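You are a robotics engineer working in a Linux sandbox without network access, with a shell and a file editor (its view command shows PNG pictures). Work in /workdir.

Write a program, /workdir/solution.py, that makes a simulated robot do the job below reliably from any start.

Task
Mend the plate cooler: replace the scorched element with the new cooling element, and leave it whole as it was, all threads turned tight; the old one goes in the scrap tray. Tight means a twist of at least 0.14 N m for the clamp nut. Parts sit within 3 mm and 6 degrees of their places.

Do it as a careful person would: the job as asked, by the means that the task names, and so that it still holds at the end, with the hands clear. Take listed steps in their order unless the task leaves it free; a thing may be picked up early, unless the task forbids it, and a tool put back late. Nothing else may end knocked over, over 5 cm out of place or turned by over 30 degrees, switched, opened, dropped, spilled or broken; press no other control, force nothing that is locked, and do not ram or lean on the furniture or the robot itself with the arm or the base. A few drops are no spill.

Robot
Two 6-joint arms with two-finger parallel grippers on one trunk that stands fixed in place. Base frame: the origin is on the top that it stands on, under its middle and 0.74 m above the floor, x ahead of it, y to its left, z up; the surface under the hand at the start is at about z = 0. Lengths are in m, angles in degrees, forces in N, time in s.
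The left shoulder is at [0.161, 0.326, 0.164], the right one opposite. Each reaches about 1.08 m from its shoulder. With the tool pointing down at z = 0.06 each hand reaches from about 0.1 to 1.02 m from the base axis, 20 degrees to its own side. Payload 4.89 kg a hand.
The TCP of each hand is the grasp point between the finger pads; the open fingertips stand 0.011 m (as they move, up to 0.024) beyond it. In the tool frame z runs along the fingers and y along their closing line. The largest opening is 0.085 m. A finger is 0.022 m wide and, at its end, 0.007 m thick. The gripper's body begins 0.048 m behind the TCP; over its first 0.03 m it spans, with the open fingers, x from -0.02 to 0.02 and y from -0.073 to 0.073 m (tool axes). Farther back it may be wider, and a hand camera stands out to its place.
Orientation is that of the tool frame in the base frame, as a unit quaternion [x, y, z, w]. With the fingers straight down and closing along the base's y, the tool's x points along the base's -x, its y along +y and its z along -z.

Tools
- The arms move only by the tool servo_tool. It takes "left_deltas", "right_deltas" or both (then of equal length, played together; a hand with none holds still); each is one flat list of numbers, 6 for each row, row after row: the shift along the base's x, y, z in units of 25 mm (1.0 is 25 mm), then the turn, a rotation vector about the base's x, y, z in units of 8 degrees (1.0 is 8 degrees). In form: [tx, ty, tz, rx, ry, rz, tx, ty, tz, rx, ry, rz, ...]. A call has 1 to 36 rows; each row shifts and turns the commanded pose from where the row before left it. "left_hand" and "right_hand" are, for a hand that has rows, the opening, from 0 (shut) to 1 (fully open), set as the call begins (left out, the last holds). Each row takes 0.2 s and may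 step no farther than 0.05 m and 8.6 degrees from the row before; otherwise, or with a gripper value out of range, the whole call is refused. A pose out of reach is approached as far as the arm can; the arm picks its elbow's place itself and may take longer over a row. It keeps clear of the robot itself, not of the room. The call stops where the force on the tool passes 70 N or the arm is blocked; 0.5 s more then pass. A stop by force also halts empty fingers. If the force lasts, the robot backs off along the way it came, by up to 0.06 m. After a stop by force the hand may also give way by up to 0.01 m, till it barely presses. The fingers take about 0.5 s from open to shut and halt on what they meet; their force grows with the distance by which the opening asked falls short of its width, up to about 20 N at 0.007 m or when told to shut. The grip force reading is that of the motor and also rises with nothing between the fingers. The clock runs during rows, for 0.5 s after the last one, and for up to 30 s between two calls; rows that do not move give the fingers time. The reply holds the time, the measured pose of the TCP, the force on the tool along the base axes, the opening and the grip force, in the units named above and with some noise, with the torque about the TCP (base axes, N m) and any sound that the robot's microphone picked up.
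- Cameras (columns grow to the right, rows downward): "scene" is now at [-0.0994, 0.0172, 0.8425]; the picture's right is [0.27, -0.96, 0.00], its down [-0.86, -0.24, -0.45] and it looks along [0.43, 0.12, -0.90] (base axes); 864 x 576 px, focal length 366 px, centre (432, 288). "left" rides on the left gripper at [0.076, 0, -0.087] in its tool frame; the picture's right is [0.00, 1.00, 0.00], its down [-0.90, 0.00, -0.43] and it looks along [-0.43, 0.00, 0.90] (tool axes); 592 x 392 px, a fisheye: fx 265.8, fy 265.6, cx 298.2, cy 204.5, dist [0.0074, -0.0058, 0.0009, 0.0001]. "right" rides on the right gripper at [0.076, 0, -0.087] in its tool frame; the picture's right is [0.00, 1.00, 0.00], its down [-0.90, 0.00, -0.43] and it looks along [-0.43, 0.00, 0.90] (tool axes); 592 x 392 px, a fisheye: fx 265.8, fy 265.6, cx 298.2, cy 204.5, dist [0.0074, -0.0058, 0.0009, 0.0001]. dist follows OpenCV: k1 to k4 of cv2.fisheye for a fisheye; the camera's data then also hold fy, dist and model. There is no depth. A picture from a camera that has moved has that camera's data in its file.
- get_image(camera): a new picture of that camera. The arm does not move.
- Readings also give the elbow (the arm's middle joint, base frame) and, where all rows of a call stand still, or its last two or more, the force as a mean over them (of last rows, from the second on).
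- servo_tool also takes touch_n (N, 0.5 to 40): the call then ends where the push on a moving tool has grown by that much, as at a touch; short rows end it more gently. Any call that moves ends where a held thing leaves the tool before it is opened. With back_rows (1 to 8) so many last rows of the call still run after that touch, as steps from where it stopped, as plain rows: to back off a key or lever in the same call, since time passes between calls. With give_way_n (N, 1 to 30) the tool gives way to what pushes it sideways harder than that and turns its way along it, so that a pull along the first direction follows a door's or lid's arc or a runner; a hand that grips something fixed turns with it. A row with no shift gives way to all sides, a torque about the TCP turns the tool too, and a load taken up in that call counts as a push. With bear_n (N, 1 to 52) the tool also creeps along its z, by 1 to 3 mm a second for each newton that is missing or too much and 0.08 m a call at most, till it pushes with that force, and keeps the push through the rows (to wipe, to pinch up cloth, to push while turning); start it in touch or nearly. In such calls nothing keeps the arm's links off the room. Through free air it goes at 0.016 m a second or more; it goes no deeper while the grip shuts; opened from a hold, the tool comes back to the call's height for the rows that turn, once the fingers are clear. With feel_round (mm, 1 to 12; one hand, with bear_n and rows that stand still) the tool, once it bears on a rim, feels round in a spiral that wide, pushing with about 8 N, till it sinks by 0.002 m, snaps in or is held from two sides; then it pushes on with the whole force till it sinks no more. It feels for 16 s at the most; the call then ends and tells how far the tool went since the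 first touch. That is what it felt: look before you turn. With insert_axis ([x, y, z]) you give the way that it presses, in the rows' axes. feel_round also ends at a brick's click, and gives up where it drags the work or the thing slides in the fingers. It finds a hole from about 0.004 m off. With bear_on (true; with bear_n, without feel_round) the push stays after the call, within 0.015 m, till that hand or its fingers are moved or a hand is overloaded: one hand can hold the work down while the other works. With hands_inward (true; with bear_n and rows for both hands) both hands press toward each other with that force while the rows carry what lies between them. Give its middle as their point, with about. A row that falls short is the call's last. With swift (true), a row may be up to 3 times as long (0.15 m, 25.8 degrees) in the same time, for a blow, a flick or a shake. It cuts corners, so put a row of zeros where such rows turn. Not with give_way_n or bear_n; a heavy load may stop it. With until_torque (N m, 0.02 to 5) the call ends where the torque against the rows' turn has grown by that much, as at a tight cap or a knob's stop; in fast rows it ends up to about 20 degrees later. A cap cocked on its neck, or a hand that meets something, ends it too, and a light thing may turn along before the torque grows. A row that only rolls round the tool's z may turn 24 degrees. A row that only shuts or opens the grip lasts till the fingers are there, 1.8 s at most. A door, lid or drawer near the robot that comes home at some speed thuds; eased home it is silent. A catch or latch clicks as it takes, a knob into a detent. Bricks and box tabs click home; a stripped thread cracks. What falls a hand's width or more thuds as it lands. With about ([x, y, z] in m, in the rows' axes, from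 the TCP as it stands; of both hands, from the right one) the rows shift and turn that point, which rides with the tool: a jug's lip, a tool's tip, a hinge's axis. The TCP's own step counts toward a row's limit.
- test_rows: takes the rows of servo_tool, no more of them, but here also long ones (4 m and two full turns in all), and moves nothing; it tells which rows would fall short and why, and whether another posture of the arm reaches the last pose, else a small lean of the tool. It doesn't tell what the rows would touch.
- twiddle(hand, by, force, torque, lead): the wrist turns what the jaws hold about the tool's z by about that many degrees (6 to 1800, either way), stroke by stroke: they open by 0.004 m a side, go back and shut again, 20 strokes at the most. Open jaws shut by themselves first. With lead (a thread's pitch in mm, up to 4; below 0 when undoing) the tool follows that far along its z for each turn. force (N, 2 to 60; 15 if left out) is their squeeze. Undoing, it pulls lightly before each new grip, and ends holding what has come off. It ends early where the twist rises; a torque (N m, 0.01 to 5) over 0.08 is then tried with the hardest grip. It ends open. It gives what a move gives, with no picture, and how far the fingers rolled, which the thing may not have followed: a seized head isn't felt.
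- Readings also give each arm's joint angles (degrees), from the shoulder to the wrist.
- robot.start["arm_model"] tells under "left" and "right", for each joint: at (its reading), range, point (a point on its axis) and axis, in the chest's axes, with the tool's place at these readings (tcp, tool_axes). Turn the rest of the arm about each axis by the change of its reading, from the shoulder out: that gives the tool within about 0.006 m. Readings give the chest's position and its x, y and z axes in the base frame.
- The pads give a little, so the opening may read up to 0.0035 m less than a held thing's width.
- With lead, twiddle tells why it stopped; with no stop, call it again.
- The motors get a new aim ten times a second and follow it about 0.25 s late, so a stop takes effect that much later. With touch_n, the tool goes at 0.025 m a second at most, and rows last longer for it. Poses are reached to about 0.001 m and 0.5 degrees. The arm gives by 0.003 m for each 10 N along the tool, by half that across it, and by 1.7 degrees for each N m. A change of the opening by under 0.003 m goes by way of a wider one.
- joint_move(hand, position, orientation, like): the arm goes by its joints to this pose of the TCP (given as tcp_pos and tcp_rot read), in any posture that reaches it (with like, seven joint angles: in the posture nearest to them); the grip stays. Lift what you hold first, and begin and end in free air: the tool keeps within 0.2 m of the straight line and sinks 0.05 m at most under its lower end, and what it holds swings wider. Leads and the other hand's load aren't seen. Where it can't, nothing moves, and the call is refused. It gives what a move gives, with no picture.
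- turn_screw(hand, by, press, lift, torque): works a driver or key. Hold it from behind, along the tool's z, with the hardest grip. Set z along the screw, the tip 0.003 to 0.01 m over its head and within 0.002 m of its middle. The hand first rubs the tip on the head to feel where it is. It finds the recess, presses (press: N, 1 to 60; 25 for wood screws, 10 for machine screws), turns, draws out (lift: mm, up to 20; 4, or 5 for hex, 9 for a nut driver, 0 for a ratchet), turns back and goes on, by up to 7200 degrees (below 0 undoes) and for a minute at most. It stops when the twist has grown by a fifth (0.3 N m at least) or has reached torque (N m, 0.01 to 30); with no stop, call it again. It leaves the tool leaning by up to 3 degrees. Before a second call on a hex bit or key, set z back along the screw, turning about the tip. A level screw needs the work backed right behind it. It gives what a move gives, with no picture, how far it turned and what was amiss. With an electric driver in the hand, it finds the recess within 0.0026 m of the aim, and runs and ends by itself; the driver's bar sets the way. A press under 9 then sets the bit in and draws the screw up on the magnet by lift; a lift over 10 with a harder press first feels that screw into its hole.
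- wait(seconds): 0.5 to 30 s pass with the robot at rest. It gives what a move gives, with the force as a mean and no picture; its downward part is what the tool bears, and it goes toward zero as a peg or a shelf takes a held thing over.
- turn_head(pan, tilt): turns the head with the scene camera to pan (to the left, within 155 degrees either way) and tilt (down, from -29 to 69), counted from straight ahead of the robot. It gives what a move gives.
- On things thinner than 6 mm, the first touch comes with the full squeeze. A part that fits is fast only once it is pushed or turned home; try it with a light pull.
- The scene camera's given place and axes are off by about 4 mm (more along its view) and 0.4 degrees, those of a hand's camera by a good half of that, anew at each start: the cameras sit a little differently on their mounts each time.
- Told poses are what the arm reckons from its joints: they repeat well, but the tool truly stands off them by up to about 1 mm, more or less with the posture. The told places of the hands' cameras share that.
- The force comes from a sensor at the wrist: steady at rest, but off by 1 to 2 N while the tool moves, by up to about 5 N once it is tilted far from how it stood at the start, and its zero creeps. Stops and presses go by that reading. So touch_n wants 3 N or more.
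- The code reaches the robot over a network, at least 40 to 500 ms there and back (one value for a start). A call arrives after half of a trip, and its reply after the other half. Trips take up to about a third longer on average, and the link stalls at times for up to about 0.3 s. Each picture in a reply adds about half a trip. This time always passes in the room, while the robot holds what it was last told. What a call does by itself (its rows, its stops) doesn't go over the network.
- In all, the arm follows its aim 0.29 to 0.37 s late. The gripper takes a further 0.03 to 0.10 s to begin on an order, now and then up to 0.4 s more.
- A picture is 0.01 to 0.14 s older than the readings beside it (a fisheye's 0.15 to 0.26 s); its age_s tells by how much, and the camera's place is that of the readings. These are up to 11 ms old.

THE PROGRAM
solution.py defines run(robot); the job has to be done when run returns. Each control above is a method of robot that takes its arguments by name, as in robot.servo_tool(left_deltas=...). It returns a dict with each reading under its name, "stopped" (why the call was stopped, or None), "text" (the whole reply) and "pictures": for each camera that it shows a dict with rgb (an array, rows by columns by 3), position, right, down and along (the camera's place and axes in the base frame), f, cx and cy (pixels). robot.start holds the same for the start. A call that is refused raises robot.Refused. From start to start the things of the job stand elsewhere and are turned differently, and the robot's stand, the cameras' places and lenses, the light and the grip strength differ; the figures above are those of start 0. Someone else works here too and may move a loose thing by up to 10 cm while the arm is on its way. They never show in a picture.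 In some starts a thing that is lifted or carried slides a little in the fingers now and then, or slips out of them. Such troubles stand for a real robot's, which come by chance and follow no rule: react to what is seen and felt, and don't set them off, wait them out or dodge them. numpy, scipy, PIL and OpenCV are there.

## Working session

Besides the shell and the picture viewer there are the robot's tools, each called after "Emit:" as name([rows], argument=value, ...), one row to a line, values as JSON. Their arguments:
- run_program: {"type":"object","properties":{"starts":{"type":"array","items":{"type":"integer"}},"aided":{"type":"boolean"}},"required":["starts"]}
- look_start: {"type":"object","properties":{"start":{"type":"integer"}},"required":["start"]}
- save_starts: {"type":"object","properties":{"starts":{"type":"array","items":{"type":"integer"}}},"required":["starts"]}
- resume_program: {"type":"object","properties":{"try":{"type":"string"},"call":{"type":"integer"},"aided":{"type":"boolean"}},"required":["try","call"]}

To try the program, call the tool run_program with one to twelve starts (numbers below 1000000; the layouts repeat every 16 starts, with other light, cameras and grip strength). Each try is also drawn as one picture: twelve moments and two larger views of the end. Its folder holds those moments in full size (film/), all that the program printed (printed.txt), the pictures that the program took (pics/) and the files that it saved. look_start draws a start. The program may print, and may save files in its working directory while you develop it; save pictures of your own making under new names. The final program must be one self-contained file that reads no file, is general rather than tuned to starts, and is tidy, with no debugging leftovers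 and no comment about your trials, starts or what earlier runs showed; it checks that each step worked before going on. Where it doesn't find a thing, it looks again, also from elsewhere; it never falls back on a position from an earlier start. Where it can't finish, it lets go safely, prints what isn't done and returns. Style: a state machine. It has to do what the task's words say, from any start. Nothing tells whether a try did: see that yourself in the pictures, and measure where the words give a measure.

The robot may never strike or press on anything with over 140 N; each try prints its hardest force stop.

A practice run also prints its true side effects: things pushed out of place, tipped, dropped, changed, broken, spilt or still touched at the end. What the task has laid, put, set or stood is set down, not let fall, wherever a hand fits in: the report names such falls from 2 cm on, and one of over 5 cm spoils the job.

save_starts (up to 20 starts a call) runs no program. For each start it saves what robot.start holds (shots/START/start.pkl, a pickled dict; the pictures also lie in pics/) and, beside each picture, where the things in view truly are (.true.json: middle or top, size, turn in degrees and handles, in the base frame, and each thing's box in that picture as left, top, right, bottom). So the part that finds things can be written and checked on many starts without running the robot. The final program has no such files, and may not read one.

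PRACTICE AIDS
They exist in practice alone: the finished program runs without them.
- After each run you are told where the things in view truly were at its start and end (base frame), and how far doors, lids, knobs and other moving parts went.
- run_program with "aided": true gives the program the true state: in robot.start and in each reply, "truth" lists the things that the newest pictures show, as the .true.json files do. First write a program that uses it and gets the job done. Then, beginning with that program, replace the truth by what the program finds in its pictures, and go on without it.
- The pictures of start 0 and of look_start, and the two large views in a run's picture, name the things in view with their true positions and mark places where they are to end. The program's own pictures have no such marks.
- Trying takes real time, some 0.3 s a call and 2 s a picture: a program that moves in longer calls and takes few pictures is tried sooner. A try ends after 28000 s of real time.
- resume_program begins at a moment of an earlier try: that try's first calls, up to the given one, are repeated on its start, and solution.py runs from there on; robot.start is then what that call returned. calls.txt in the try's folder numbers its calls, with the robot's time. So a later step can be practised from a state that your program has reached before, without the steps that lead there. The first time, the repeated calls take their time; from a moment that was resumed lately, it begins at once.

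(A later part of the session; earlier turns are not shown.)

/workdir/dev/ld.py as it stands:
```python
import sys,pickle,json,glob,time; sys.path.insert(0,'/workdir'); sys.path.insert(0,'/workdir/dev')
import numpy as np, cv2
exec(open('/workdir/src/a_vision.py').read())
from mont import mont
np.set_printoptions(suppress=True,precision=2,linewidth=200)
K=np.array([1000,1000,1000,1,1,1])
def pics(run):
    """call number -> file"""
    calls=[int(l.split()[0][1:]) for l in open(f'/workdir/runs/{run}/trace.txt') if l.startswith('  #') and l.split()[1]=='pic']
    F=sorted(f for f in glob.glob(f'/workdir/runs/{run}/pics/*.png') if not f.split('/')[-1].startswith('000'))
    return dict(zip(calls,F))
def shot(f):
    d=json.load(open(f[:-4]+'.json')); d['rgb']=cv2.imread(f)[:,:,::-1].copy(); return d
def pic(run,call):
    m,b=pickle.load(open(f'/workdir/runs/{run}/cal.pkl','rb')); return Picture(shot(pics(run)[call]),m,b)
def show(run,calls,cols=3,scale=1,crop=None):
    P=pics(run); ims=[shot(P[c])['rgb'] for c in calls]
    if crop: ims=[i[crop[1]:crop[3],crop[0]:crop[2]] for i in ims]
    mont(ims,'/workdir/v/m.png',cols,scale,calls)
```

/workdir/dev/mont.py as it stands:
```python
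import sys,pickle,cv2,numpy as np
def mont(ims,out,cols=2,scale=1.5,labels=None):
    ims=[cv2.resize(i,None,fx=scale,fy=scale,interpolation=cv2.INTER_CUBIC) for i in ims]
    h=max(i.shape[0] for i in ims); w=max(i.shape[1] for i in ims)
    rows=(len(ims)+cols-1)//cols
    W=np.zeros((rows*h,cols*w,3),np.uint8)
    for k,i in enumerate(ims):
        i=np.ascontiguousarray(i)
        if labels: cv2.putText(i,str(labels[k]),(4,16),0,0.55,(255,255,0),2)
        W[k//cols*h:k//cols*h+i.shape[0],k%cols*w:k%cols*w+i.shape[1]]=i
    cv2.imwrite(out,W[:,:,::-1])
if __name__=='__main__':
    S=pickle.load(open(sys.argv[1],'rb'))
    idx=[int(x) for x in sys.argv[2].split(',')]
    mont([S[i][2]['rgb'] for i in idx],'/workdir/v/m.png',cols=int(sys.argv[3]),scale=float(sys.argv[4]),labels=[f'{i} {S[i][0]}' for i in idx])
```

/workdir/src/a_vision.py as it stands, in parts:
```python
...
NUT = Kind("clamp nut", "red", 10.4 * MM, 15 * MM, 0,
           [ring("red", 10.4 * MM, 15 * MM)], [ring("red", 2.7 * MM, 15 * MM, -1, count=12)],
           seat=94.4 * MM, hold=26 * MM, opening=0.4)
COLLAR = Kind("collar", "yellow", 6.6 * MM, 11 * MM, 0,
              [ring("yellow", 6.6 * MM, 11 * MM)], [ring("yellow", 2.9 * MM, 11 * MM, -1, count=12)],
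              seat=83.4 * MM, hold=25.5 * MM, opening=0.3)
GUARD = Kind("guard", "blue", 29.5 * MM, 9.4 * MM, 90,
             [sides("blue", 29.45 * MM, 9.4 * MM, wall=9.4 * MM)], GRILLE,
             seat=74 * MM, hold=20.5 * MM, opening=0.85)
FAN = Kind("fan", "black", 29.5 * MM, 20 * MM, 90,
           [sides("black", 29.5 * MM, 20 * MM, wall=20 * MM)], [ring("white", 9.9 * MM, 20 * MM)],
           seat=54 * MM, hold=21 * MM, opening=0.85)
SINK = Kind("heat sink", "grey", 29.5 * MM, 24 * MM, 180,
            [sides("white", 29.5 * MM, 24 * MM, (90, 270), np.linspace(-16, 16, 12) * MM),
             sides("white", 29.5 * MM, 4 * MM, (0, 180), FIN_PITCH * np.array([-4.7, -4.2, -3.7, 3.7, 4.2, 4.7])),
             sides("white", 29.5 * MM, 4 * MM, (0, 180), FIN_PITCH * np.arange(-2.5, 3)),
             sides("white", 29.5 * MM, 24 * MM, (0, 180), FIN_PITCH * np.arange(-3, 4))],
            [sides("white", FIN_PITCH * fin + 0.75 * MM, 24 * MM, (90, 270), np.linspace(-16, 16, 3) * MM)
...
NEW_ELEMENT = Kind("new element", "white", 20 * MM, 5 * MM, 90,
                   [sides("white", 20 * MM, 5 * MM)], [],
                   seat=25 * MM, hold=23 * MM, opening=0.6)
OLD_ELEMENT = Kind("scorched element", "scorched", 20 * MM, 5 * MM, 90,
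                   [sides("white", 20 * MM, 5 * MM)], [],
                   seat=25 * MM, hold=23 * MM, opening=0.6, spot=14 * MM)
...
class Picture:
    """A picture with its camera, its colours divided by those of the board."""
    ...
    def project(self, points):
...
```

Emit:
run_program(starts=[30,31,32,34,36,37], aided=true)

```text
start 30: the program ran to its end; ended at 640 s after 474 calls; force stops 0; side effects: pc burnt was dropped, not set down; picture: runs/014_start30/film.png
truly, at the start (base frame, m): cooling element middle [0.265, 0.36, 0.022], turned -90.0 degrees; heat sink middle [0.3, 0.17, 0.053], turned -90.0 degrees; square fan middle [0.3, 0.17, 0.075], turned -90.0 degrees; filter guard middle [0.3, 0.17, 0.09], turned -90.0 degrees; stud collar middle [0.325, 0.195, 0.1], turned -90.0 degrees; stud collar middle [0.275, 0.145, 0.1], turned -90.0 degrees; clamp nut middle [0.325, 0.195, 0.113], turned -90.0 degrees; clamp nut middle [0.275, 0.145, 0.113], turned -90.0 degrees; scrap tray top [0.27, -0.05, 0.015], turned 90.0 degrees; cooler leaflet middle [0.615, 0.17, 0.133], turned -90.0 degrees; grey work sock middle [0.391, 0.701, 0.003], its own corners (two of the hem, then the upper outer ends) [[0.575, 0.649, 0.006], [0.391, 0.79, 0.001], [0.189, 0.693, 0.002], [0.227, 0.622, 0.005]], the middle of its top edge [0.413, 0.689, 0.002], 100% lying open; grey work sock middle [0.391, 0.826, 0.003], its own corners (two of the hem, then the upper outer ends) [[0.575, 0.774, 0.006], [0.391, 0.915, 0.001], [0.189, 0.818, 0.002], [0.227, 0.747, 0.005]], the middle of its top edge [0.413, 0.814, 0.002], 100% lying open; beige project board middle [0.34, 0.17, 0.01], turned -90.0 degrees; cold plate middle [0.3, 0.17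, 0.062], turned -90.0 degrees; scrap tray middle [0.27, -0.05, 0.02], turned -90.0 degrees
truly, at the end (base frame, m): cooling element middle [0.301, 0.17, 0.039], turned -69.0 degrees; heat sink middle [0.336, 0.278, 0.031], turned -86.0 degrees; square fan middle [0.381, 0.044, 0.021], turned -180.0 degrees; filter guard middle [0.361, 0.243, 0.024], turned -91.0 degrees; stud collar middle [0.393, 0.302, 0.017], turned 71.0 degrees; stud collar middle [0.315, 0.239, 0.017], turned -66.0 degrees; clamp nut middle [0.407, 0.291, 0.019], turned -118.0 degrees; clamp nut middle [0.293, 0.244, 0.021], turned -111.0 degrees; scorched element middle [0.396, 0.263, 0.023], turned -92.0 degrees; scrap tray top [0.27, -0.05, 0.015], turned 90.0 degrees; cold plate middle [0.301, 0.169, 0.062], turned -90.0 degrees; beige project board middle [0.34, 0.17, 0.01], turned -90.0 degrees; scrap tray middle [0.27, -0.05, 0.02], turned -90.0 degrees; cooler leaflet middle [0.615, 0.17, 0.133], turned -90.0 degrees
clamp nut near from [ 16.2  66.7 147.2] to [-3.1 20.7 90.2] 158.0 0
clamp nut far from [ 48.3 133.9 147.2] to [-2.1 73.7  9.2] -115.0 90
clamp nut far from [ 55.5 160.2 147.2] to [ 45.8 111.3   7.2] 157.0 0
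clamp nut over from [ 26.4  22.3 146.3] to [28.8  7.3 92.2] -165.0 90
collar near from [ 20.8  80.8 146.7] to [14.4 68.3  5.2] -66.0 0
setback collar the fingers met something on their way round the collar
setback collar the fingers met something on their way round the collar
guard far from [ 65.3 107.9 146.4] to [60.2 71.3 12.2] -97.0 18
fan far from [  89.2 -137.5  147. ] to [ 62.6 -96.6   9.2] -88.0 0
fan over from [ -0.6   0.4 131.8] to [ 0.6 -0.6 64.2] 180.0 0
heat sink far from [ 50.9 140.5 146.3] to [ 35.5 107.2  19.2] -86.0 17
scorched element far from [124.9 115.1 146.5] to [95.7 93.3 12.2] -92.0 22
new element over from [  0.7   1.  128.8] to [-1.3  4.3 29.2] -73.0 4
setback new element the new element has slipped out of the fingers

start 31: the program ran to its end; ended at 811 s after 562 calls; force stops 0; side effects: pc burnt was dropped, not set down; picture: runs/014_start31/film.png
truly, at the start (base frame, m): cooling element middle [0.265, 0.36, 0.022], turned -90.0 degrees; heat sink middle [0.3, 0.17, 0.053], turned -90.0 degrees; square fan middle [0.3, 0.17, 0.075], turned -90.0 degrees; filter guard middle [0.3, 0.17, 0.09], turned -90.0 degrees; stud collar middle [0.325, 0.195, 0.1], turned -90.0 degrees; stud collar middle [0.275, 0.145, 0.1], turned -90.0 degrees; clamp nut middle [0.325, 0.195, 0.113], turned -90.0 degrees; clamp nut middle [0.275, 0.145, 0.113], turned -90.0 degrees; scrap tray top [0.27, -0.05, 0.015], turned 90.0 degrees; grey work sock middle [0.391, 0.701, 0.003], its own corners (two of the hem, then the upper outer ends) [[0.575, 0.649, 0.006], [0.391, 0.79, 0.001], [0.189, 0.693, 0.002], [0.227, 0.622, 0.005]], the middle of its top edge [0.413, 0.689, 0.002], 100% lying open; cold plate middle [0.3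, 0.17, 0.062], turned -90.0 degrees; cooler leaflet middle [0.615, 0.17, 0.133], turned -90.0 degrees; beige project board middle [0.34, 0.17, 0.01], turned -90.0 degrees; scrap tray middle [0.27, -0.05, 0.02], turned -90.0 degrees; grey work sock middle [0.391, 0.826, 0.003], its own corners (two of the hem, then the upper outer ends) [[0.575, 0.774, 0.006], [0.391, 0.915, 0.001], [0.189, 0.818, 0.002], [0.227, 0.747, 0.005]], the middle of its top edge [0.413, 0.814, 0.002], 100% lying open
truly, at the end (base frame, m): cooling element middle [0.303, 0.187, 0.043], turned -164.0 degrees; heat sink middle [0.363, 0.067, 0.046], turned -89.0 degrees; square fan middle [0.37, 0.09, 0.029], turned -91.0 degrees; filter guard middle [0.409, 0.295, 0.016], turned -180.0 degrees; stud collar middle [0.342, 0.266, 0.017], turned 59.0 degrees; stud collar middle [0.242, 0.128, 0.025], turned -65.0 degrees; clamp nut middle [0.347, 0.034, 0.019], turned 156.0 degrees; clamp nut middle [0.342, 0.296, 0.019], turned 161.0 degrees; scorched element middle [0.347, -0.022, 0.013], turned 104.0 degrees; scrap tray top [0.27, -0.05, 0.015], turned 90.0 degrees; cold plate middle [0.3, 0.169, 0.062], turned -90.0 degrees; beige project board middle [0.34, 0.17, 0.01], turned -90.0 degrees; scrap tray middle [0.27, -0.05, 0.02], turned -90.0 degrees; cooler leaflet middle [0.615, 0.17, 0.133], turned -90.0 degrees
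clamp nut near from [ 17.2  73.7 147.3] to [-2.9 28.  90.5] 162.0 0
clamp nut over from [-25.1 -24.5 144.4] to [-24.9 -24.  106.5] 153.0 0
clamp nut over from [-26.  -24.6 145.3] to [-24.9 -24.  106.5] 164.0 0
clamp nut far from [  60.2 -107.8  147. ] to [  47.8 -114.5    9.5] -180.0 90
collar far from [ 97.8 144.6 146.5] to [ 69.4 104.4   5.5] -50.0 0
collar over from [-25.7 -25.4 140. ] to [-25.6 -24.6  88.5] -74.0 0
collar over from [-27.4 -25.2 135.7] to [-57.6 -40.6  13.5] -65.0 0
setback collar the fingers met something on their way round the collar
collar near from [ 63.9  93.5 146.7] to [42.5 97.7  5.5] 59.0 180
guard far from [101.1 118.6 146.8] to [78.7 88.7  8.5] -91.0 8
guard over from [  0.1   2.9 144.1] to [ 0.7  1.7 78.5] -91.0 0
fan far from [ 101.6 -110.7  146.6] to [ 69.1 -79.3  17.5] -92.0 16
heat sink far from [  87.5 -137.7  147.3] to [  63.3 -101.    34.5] -89.0 16
scorched element far from [  71.3 -187.7  146.9] to [  47.3 -190.9    1.5] 104.0 180
new element over from [ -0.1   0.7 142.1] to [ 3.3 18.1 31.5] -164.0 0
setback new element the fingers met something on their way round the new element

start 32: the program ran to its end; ended at 705 s after 518 calls; force stops 0; side effects: pc burnt was dropped, not set down; picture: runs/014_start32/film.png
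truly, at the start (base frame, m): cooling element middle [0.265, 0.36, 0.022], turned -90.0 degrees; heat sink middle [0.3, 0.17, 0.053], turned -90.0 degrees; square fan middle [0.3, 0.17, 0.075], turned -90.0 degrees; filter guard middle [0.3, 0.17, 0.09], turned -90.0 degrees; stud collar middle [0.325, 0.195, 0.1], turned -90.0 degrees; stud collar middle [0.275, 0.145, 0.1], turned -90.0 degrees; clamp nut middle [0.325, 0.195, 0.113], turned -90.0 degrees; clamp nut middle [0.275, 0.145, 0.113], turned -90.0 degrees; scrap tray top [0.27, -0.05, 0.015], turned 90.0 degrees; cold plate middle [0.3, 0.17, 0.062], turned -90.0 degrees; beige project board middle [0.34, 0.17, 0.01], turned -90.0 degrees; cooler leaflet middle [0.614, 0.18, 0.133], turned -90.0 degrees; scrap tray middle [0.27, -0.05, 0.02], turned -90.0 degrees; grey work sock middle [0.391, 0.701, 0.003], its own corners (two of the hem, then the upper outer ends) [[0.575, 0.649, 0.006], [0.391, 0.79, 0.001], [0.189, 0.693, 0.002], [0.227, 0.622, 0.005]], the middle of its top edge [0.413, 0.689, 0.002], 100% lying open
truly, at the end (base frame, m): cooling element middle [0.343, 0.101, 0.022], turned 24.0 degrees; heat sink middle [0.413, 0.076, 0.023], turned -80.0 degrees; square fan middle [0.353, 0.049, 0.021], turned 114.0 degrees; filter guard middle [0.357, 0.297, 0.016], turned -2.0 degrees; stud collar middle [0.271, 0.328, 0.017], turned -180.0 degrees; stud collar middle [0.328, -0.065, 0.017], turned -4.0 degrees; clamp nut middle [0.357, 0.406, 0.021], turned -58.0 degrees; clamp nut middle [0.316, 0.012, 0.021], turned -136.0 degrees; scorched element middle [0.407, 0.149, 0.031], turned -106.0 degrees; scrap tray top [0.27, -0.05, 0.015], turned 90.0 degrees; cooler leaflet middle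 [0.614, 0.18, 0.133], turned -90.0 degrees; beige project board middle [0.34, 0.17, 0.01], turned -90.0 degrees; cold plate middle [0.299, 0.171, 0.062], turned -90.0 degrees; scrap tray middle [0.27, -0.05, 0.02], turned -90.0 degrees
clamp nut near from [  9.3  53.6 147.2] to [-10.9   9.   90.7] 159.0 0
clamp nut near from [  2.1  36.3 147. ] to [-16.9  -9.   90.7] 156.0 0
setback clamp nut the fingers met something on their way round the clamp nut
clamp nut near from [ 38.5 104.5 147.1] to [ 58.5 235.9   9.7] -58.0 90
setback collar the fingers met something on their way round the collar
collar far from [ 38.  130.9 147.3] to [34.  83.6  5.7] -80.0 0
collar over from [ 24.4  26.5 144.6] to [-27.  157.6   5.7] -180.0 90
guard far from [ 72.5 149.6 146.9] to [ 52.8 107.4   4.7] -90.0 0
guard over from [  1.3   0.6 142.6] to [ 1.8 -0.6 99.7] 3.0 25
fan far from [ 101.3 -155.2  146.6] to [  75.9 -115.4    9.7] -90.0 0
fan near from [ 48.1 -75.1 147.3] to [  54.9 -116.4   18.7] 109.0 160
heat sink far from [ 136.6 -121.3  147. ] to [116.9 -93.6  20.7] -81.0 19
scorched element far from [155.6 140.4 147.5] to [120.8 108.4   1.7] -90.0 0
scorched element near from [ 58.7  53.4 147.2] to [108.8 -21.6  19.7] -106.0 90
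new element over from [ -1.8   1.4 112. ] to [ 44.8 -69.6  10.7] 24.0 26

start 34: the program ran to its end; ended at 640 s after 511 calls; force stops 0; side effects: pc base was pushed out of place; pc sink is still touched; pc burnt does not stay where it was left; picture: runs/014_start34/film.png
truly, at the start (base frame, m): cooling element middle [0.265, 0.36, 0.022], turned -90.0 degrees; heat sink middle [0.3, 0.17, 0.053], turned -90.0 degrees; square fan middle [0.3, 0.17, 0.075], turned -90.0 degrees; filter guard middle [0.3, 0.17, 0.09], turned -90.0 degrees; stud collar middle [0.325, 0.195, 0.1], turned -90.0 degrees; stud collar middle [0.275, 0.145, 0.1], turned -90.0 degrees; clamp nut middle [0.325, 0.195, 0.113], turned -90.0 degrees; clamp nut middle [0.275, 0.145, 0.113], turned -90.0 degrees; scrap tray top [0.27, -0.05, 0.015], turned 90.0 degrees; cooler leaflet middle [0.618, 0.157, 0.133], turned -91.0 degrees; beige project board middle [0.34, 0.17, 0.01], turned -90.0 degrees; cold plate middle [0.3, 0.17, 0.062], turned -90.0 degrees; scrap tray middle [0.27, -0.05, 0.02], turned -90.0 degrees; grey work sock middle [0.391, 0.701, 0.003], its own corners (two of the hem, then the upper outer ends) [[0.575, 0.649, 0.006], [0.391, 0.79, 0.001], [0.189, 0.693, 0.002], [0.227, 0.622, 0.005]], the middle of its top edge [0.413, 0.689, 0.002], 100% lying open
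truly, at the end (base frame, m): cooling element middle [0.265, 0.36, 0.022], turned -90.0 degrees; heat sink middle [0.265, 0.361, 0.154], turned -88.0 degrees; square fan middle [0.412, 0.009, 0.021], turned -89.0 degrees; filter guard middle [0.325, 0.084, 0.023], turned -159.0 degrees; stud collar middle [0.373, 0.157, 0.017], turned 51.0 degrees; stud collar middle [0.305, 0.099, 0.017], turned 29.0 degrees; clamp nut middle [0.357, 0.053, 0.019], turned 63.0 degrees; clamp nut middle [0.293, 0.311, 0.019], turned 148.0 degrees; scorched element middle [0.266, 0.367, 0.07], turned -106.0 degrees; scrap tray top [0.27, -0.05, 0.015], turned 90.0 degrees; cold plate middle [0.263, 0.366, 0.092], turned -106.0 degrees; beige project board middle [0.34, 0.17, 0.01], turned -90.0 degrees; yellow duster middle [0.066, 0.671, 0.02], its own corners [[0.154, 0.72, 0.009], [-0.013, 0.765, 0.006], [-0.025, 0.604, 0.005], [0.156, 0.61, 0.005]], 32% lying open; grey work sock middle [0.391, 0.701, 0.003], its own corners (two of the hem, then the upper outer ends) [[0.575, 0.649, 0.006], [0.391, 0.79, 0.001], [0.189, 0.693, 0.002], [0.227, 0.622, 0.005]], the middle of its top edge [0.413, 0.689, 0.002], 100% lying open; cooler leaflet middle [0.618, 0.157, 0.133], turned -91.0 degrees; scrap tray middle [0.27, -0.05, 0.02], turned -90.0 degrees
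clamp nut far from [ 54.3 152.1 147.2] to [ 36.8 112.2   7.7] 149.0 0
clamp nut over from [-24.6 -25.8 138.7] to [-25.2 -24.8 106.7] 157.0 0
clamp nut over from [-25.4 -26.1 138.1] to [-24.2 -24.8 106.7] 115.0 0
clamp nut far from [  62.1 -121.   147. ] to [ 49.2 -75.5   7.7] 149.0 0
clamp nut over from [ 23.4  23.9 137.2] to [ 2.2 23.5 92.7] 99.0 90
collar near from [  39.5 -104.2  146.7] to [  6.7 -70.6   5.7] 29.0 0
setback collar the fingers met something on their way round the collar
collar near from [ 40.2 -44.9 147.3] to [ 74.6 -12.5   5.7] 51.0 90
guard far from [  84.7 -129.6  146.8] to [ 59.8 -93.4   4.7] -87.0 0
guard near from [ 50.8 -78.7 147. ] to [ 26.8 -80.4  12.7] -161.0 164
fan far from [ 132.3 -148.5  147.3] to [ 101.5 -111.4    9.7] -89.0 0
setback fan the fingers met something on their way round the fan
heat sink far from [107.3 120.8 147.5] to [79.7 91.6 11.7] -89.0 0
heat sink over from [ -0.8   1.2 144.7] to [  1.7   3.6 101.7] -89.0 17
setback heat sink something lies on the spot
setback scorched element the cooler's plate does not lie as it did
setback new element the new element does not lie where it did

start 36: the program ran to its end; ended at 784 s after 564 calls; force stops 0; side effects: pc burnt was dropped, not set down; picture: runs/014_start36/film.png
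truly, at the start (base frame, m): cooling element middle [0.265, 0.36, 0.022], turned -90.0 degrees; heat sink middle [0.3, 0.17, 0.053], turned -90.0 degrees; square fan middle [0.3, 0.17, 0.075], turned -90.0 degrees; filter guard middle [0.3, 0.17, 0.09], turned -90.0 degrees; stud collar middle [0.325, 0.195, 0.1], turned -90.0 degrees; stud collar middle [0.275, 0.145, 0.1], turned -90.0 degrees; clamp nut middle [0.325, 0.195, 0.113], turned -90.0 degrees; clamp nut middle [0.275, 0.145, 0.113], turned -90.0 degrees; scrap tray top [0.27, -0.05, 0.015], turned 90.0 degrees; cooler leaflet middle [0.613, 0.158, 0.133], turned -90.0 degrees; scrap tray middle [0.27, -0.05, 0.02], turned -90.0 degrees; beige project board middle [0.34, 0.17, 0.01], turned -90.0 degrees; cold plate middle [0.3, 0.17, 0.062], turned -90.0 degrees; grey work sock middle [0.391, 0.701, 0.003], its own corners (two of the hem, then the upper outer ends) [[0.575, 0.649, 0.006], [0.391, 0.79, 0.001], [0.189, 0.693, 0.002], [0.227, 0.622, 0.005]], the middle of its top edge [0.413, 0.689, 0.002], 100% lying open
truly, at the end (base frame, m): cooling element middle [0.355, 0.102, 0.022], turned 150.0 degrees; heat sink middle [0.354, 0.247, 0.031], turned -93.0 degrees; square fan middle [0.384, 0.044, 0.021], turned -90.0 degrees; filter guard middle [0.295, 0.065, 0.016], turned 159.0 degrees; stud collar middle [0.334, 0.323, 0.017], turned 20.0 degrees; stud collar middle [0.007, 0.2, 0.006], turned -78.0 degrees; clamp nut middle [0.278, 0.212, 0.035], turned -59.0 degrees; clamp nut middle [0.306, 0.287, 0.021], turned -174.0 degrees; scorched element middle [0.323, 0.044, 0.021], turned 114.0 degrees; scrap tray top [0.27, -0.05, 0.015], turned 90.0 degrees; cooler leaflet middle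 [0.613, 0.158, 0.133], turned -90.0 degrees; beige project board middle [0.34, 0.17, 0.01], turned -90.0 degrees; cold plate middle [0.299, 0.17, 0.062], turned -90.0 degrees; scrap tray middle [0.27, -0.05, 0.02], turned -90.0 degrees
clamp nut far from [ 34.2 110.4 147.1] to [  6.3 117.   10.3] -174.0 90
clamp nut near from [ 43.9  92.7 147.1] to [30.9 46.9 24.3] 177.0 0
setback clamp nut the fingers met something on their way round the clamp nut
collar far from [ 55.  137.6 146.1] to [34.3 94.6  6.3] -35.0 0
collar near from [ 12.3  52.7 146.3] to [-8.7  7.6 89.3] 11.0 0
collar over from [-24.1 -21.2 142.8] to [-291.7   29.6   -4.7] -78.0 90
collar near from [ 45.  111.  146.8] to [ 35.3 152.4   6.3] 20.0 90
guard far from [  83.9 -130.2  147.2] to [ 57.2 -91.5   5.3] -88.0 0
guard near from [ 49.  -77.4 147.5] to [ -2.8 -93.5   9.3] 154.0 174
fan far from [  94.  -140.6  146.8] to [  68.2 -104.5   10.3] -89.0 0
fan over from [ -1.2  -2.4 142.1] to [ -1.8  -2.5 111.3] -90.0 0
heat sink far from [ 89.1 112.2 145.9] to [55.1 76.5 20.3] -93.0 17
scorched element far from [121.7 114.7 146.8] to [125.2 118.2   2.3] -90.0 0
scorched element near from [ 56.7  54.  146.4] to [  24.2 -126.8   11.3] 113.0 17
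new element over from [ -0.5  -0.1 107.6] to [ 0.2 -0.8 28.3] -90.0 0
new element near from [ 59.7  56.9 147. ] to [ 56.2 -68.8  11.3] 150.0 152

start 37: the program ran to its end; ended at 758 s after 545 calls; force stops 0; side effects: pc burnt was dropped, not set down; picture: runs/014_start37/film.png
truly, at the start (base frame, m): cooling element middle [0.215, 0.31, 0.022], turned -90.0 degrees; heat sink middle [0.25, 0.12, 0.053], turned -90.0 degrees; square fan middle [0.25, 0.12, 0.075], turned -90.0 degrees; filter guard middle [0.25, 0.12, 0.09], turned -90.0 degrees; stud collar middle [0.275, 0.145, 0.1], turned -90.0 degrees; clamp nut middle [0.275, 0.145, 0.113], turned -90.0 degrees; clamp nut middle [0.225, 0.095, 0.113], turned -90.0 degrees; scrap tray top [0.22, -0.1, 0.015], turned 90.0 degrees; orange t-shirt middle [0.333, -0.411, 0.046], its own corners (two of the hem, then the upper outer ends) [[0.326, -0.315, 0.008], [0.352, -0.421, 0.006], [0.202, -0.329, 0.016], [0.395, -0.341, 0.005]], the middle of its top edge [0.296, -0.521, 0.008], 12% lying open; washing basket middle [0.308, -0.527, 0.043], turned 178.0 degrees; grey work sock middle [0.341, 0.651, 0.003], its own corners (two of the hem, then the upper outer ends) [[0.525, 0.599, 0.006], [0.341, 0.74, 0.001], [0.139, 0.643, 0.002], [0.177, 0.572, 0.005]], the middle of its top edge [0.363, 0.639, 0.002], 100% lying open; scrap tray middle [0.22, -0.1, 0.02], turned -90.0 degrees; cooler leaflet middle [0.565, 0.12, 0.133], turned -90.0 degrees
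truly, at the end (base frame, m): cooling element middle [0.071, 0.206, 0.002], turned 115.0 degrees; heat sink middle [0.307, 0.208, 0.027], turned -95.0 degrees; square fan middle [0.143, 0.241, 0.021], turned 77.0 degrees; filter guard middle [0.333, -0.005, 0.016], turned -179.0 degrees; stud collar middle [0.335, 0.138, 0.017], turned -115.0 degrees; stud collar middle [0.241, 0.077, 0.033], turned 166.0 degrees; clamp nut middle [0.39, 0.108, 0.019], turned 75.0 degrees; clamp nut middle [0.271, 0.283, 0.021], turned -137.0 degrees; scorched element middle [0.411, 0.2, 0.013], turned -74.0 degrees; scrap tray top [0.22, -0.1, 0.015], turned 90.0 degrees; cold plate middle [0.251, 0.12, 0.062], turned -90.0 degrees; beige project board middle [0.29, 0.12, 0.01], turned -90.0 degrees; scrap tray middle [0.22, -0.1, 0.02], turned -90.0 degrees; cooler leaflet middle [0.565, 0.12, 0.133], turned -90.0 degrees; green wiping cloth middle [0.017, 0.776, 0.02], its own corners [[-0.006, 0.851, 0.01], [-0.076, 0.706, 0.005], [0.106, 0.707, 0.014], [0.085, 0.851, 0.042]], 30% lying open; cloth basket middle [0.015, 0.695, 0.025], turned -90.0 degrees
clamp nut far from [ 32.9 101.4 147. ] to [ 19.2 163.3   9.8] -137.0 90
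clamp nut near from [ 45.3 -62.8 147.1] to [137.8 -11.2   7.8] 75.0 180
collar near from [  37.8 -102.4  146.8] to [   6.3 -154.4    5.8] -109.0 0
collar near from [ 18.4 -79.8 147.3] to [-11.7 -43.4  21.8] 166.0 0
setback collar the fingers met something on their way round the collar
collar far from [  60.3 -146.8  146.5] to [ 48.3 -98.2   5.8] -94.0 0
collar over from [ 26.   25.  146.7] to [82.3 17.8  5.8] -115.0 90
guard far from [  80.4 -127.1  147.5] to [ 52.2 -86.1   8.8] -90.0 8
guard over from [ -1.9   0.1 127. ] to [-1.8 -0.1 78.8] 179.0 0
fan far from [ 85.9 125.9 147. ] to [56.4 95.9  9.8] -89.0 0
fan near from [ 42.9  61.8 147.2] to [-109.6  120.9    9.8] 77.0 180
heat sink far from [ 83.6 121.8 147.1] to [55.6 88.  15.8] -94.0 8
setback heat sink the fingers met something on their way round the heat sink
scorched element far from [126.  120.9 146.9] to [158.5  80.2   1.8] -74.0 180
new element over from [ -0.7  -0.2 103.6] to [-3.5 -0.8 29.8] -96.0 5
new element near from [ 31.8  72.3 147.2] to [-181.5   86.2   -9.2] 115.0 180
```

```bash
cd /workdir; ls -la runs/014_start30/; cat > dev/dr.py <<'E'
from ld import *
KINDS={k.name:k for k in (NUT,COLLAR,GUARD,FAN,SINK,NEW_ELEMENT,OLD_ELEMENT)}
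D=[]
for f in sorted(glob.glob('/workdir/runs/014_*/drops.pkl')):
    m,b,data=pickle.load(open(f,'rb'))
    for d in data:
        if d['truth'] is None: continue
        d['P']=[Picture(s,m,b) for s,_ in d['shots']]; d['run']=f.split('/')[-2][-2:]; d['K']=KINDS[d['kind']]; d['c']=np.array(d['truth']['centre']); D.append(d)
def crop(d,v,size=160,zoom=None):
    p=d['P'][v]; u=p.project(d['c']); r=int(np.linalg.norm(p.project(d['c']+[0,d['K'].half*1.5+.012,0])-u))
    im=cv2.getRectSubPix(d['shots'][v][0]['rgb'],(2*r,2*r),(float(u[0]),float(u[1])))
    return cv2.resize(im,(size,size),interpolation=cv2.INTER_CUBIC)
E
cat > dev/x.py <<'E'
from dr import *
print(len(D))
I=[i for i,d in enumerate(D) if d['K'].symmetry and (d['truth']['tilt']>40 or ('element' in d['kind'] and d['c'][2]>0.03))]
print([(i,D[i]['kind'],D[i]['truth']['tilt']) for i in I])
mont([crop(D[i],v,200) for i in I for v in (1,4)],'/workdir/v/m.png',6,1,[i for i in I for v in (1,4)])
E
python dev/x.py
```

```text
total 39144
drwxr-xr-x  4 agent agent     4096 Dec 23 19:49 .
drwxr-xr-x 37 agent agent     4096 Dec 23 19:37 ..
-rw-r--r--  1 agent agent    10549 Jan  1  1970 calls.txt
-rw-r--r--  1 agent agent 38428758 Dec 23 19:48 drops.pkl
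drwxr-xr-x  2 agent agent     4096 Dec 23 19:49 film
-rw-r--r--  1 agent agent  1547960 Jan  1  1970 film.png
drwxr-xr-x  2 agent agent    12288 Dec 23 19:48 pics
-rw-r--r--  1 agent agent      960 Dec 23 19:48 printed.txt
-rw-r--r--  1 agent agent    57536 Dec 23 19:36 solution.py
79
[(10, 'new element', 4), (23, 'scorched element', 180), (24, 'new element', 0), (33, 'fan', 160), (36, 'scorched element', 90), (46, 'guard', 164), (57, 'guard', 174), (63, 'new element', 0), (64, 'new element', 152), (74, 'fan', 180), (76, 'scorched element', 180), (77, 'new element', 5), (78, 'new element', 180)]
```

View /workdir/v/m.png

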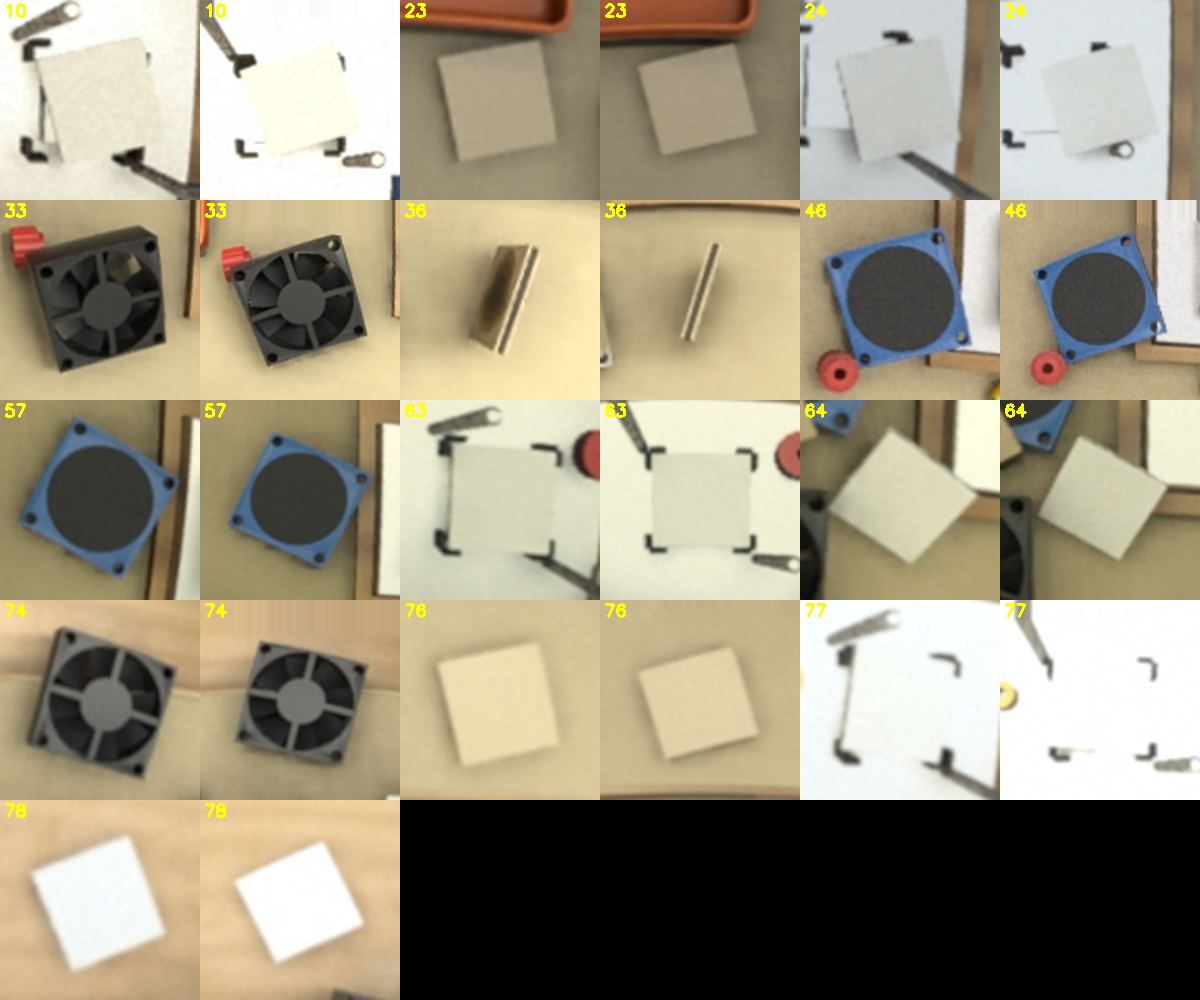

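```bash
cd /workdir; cat > dev/x.py <<'E'
from dr import *
I=[i for i,d in enumerate(D) if d['K'].symmetry and (7<d['truth']['tilt']<40 or d['c'][2]>0.05) ]
print([(i,D[i]['kind'],D[i]['truth']['tilt']) for i in I])
J=[i for i,d in enumerate(D) if not d['K'].symmetry and (d['truth']['tilt']>7 or d['c'][2]>0.024) ]
print([(i,D[i]['kind'],D[i]['truth']['tilt']) for i in J])
mont([crop(D[i],1,148) for i in I+J],'/workdir/v/m.png',9,1,I+J)
E
python dev/x.py
```

```text
[(5, 'guard', 18), (7, 'fan', 0), (8, 'heat sink', 17), (9, 'scorched element', 22), (19, 'guard', 8), (20, 'guard', 0), (21, 'fan', 16), (22, 'heat sink', 16), (31, 'guard', 25), (34, 'heat sink', 19), (37, 'new element', 26), (49, 'heat sink', 17), (59, 'fan', 0), (60, 'heat sink', 17), (62, 'scorched element', 17), (71, 'guard', 8), (72, 'guard', 0), (75, 'heat sink', 8)]
[(0, 'clamp nut', 0), (1, 'clamp nut', 90), (3, 'clamp nut', 90), (11, 'clamp nut', 0), (12, 'clamp nut', 0), (13, 'clamp nut', 0), (14, 'clamp nut', 90), (16, 'collar', 0), (17, 'collar', 0), (18, 'collar', 180), (25, 'clamp nut', 0), (26, 'clamp nut', 0), (27, 'clamp nut', 90), (29, 'collar', 90), (39, 'clamp nut', 0), (40, 'clamp nut', 0), (42, 'clamp nut', 90), (44, 'collar', 90), (50, 'clamp nut', 90), (51, 'clamp nut', 0), (53, 'collar', 0), (54, 'collar', 90), (55, 'collar', 90), (65, 'clamp nut', 90), (66, 'clamp nut', 180), (68, 'collar', 0), (70, 'collar', 90)]
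```

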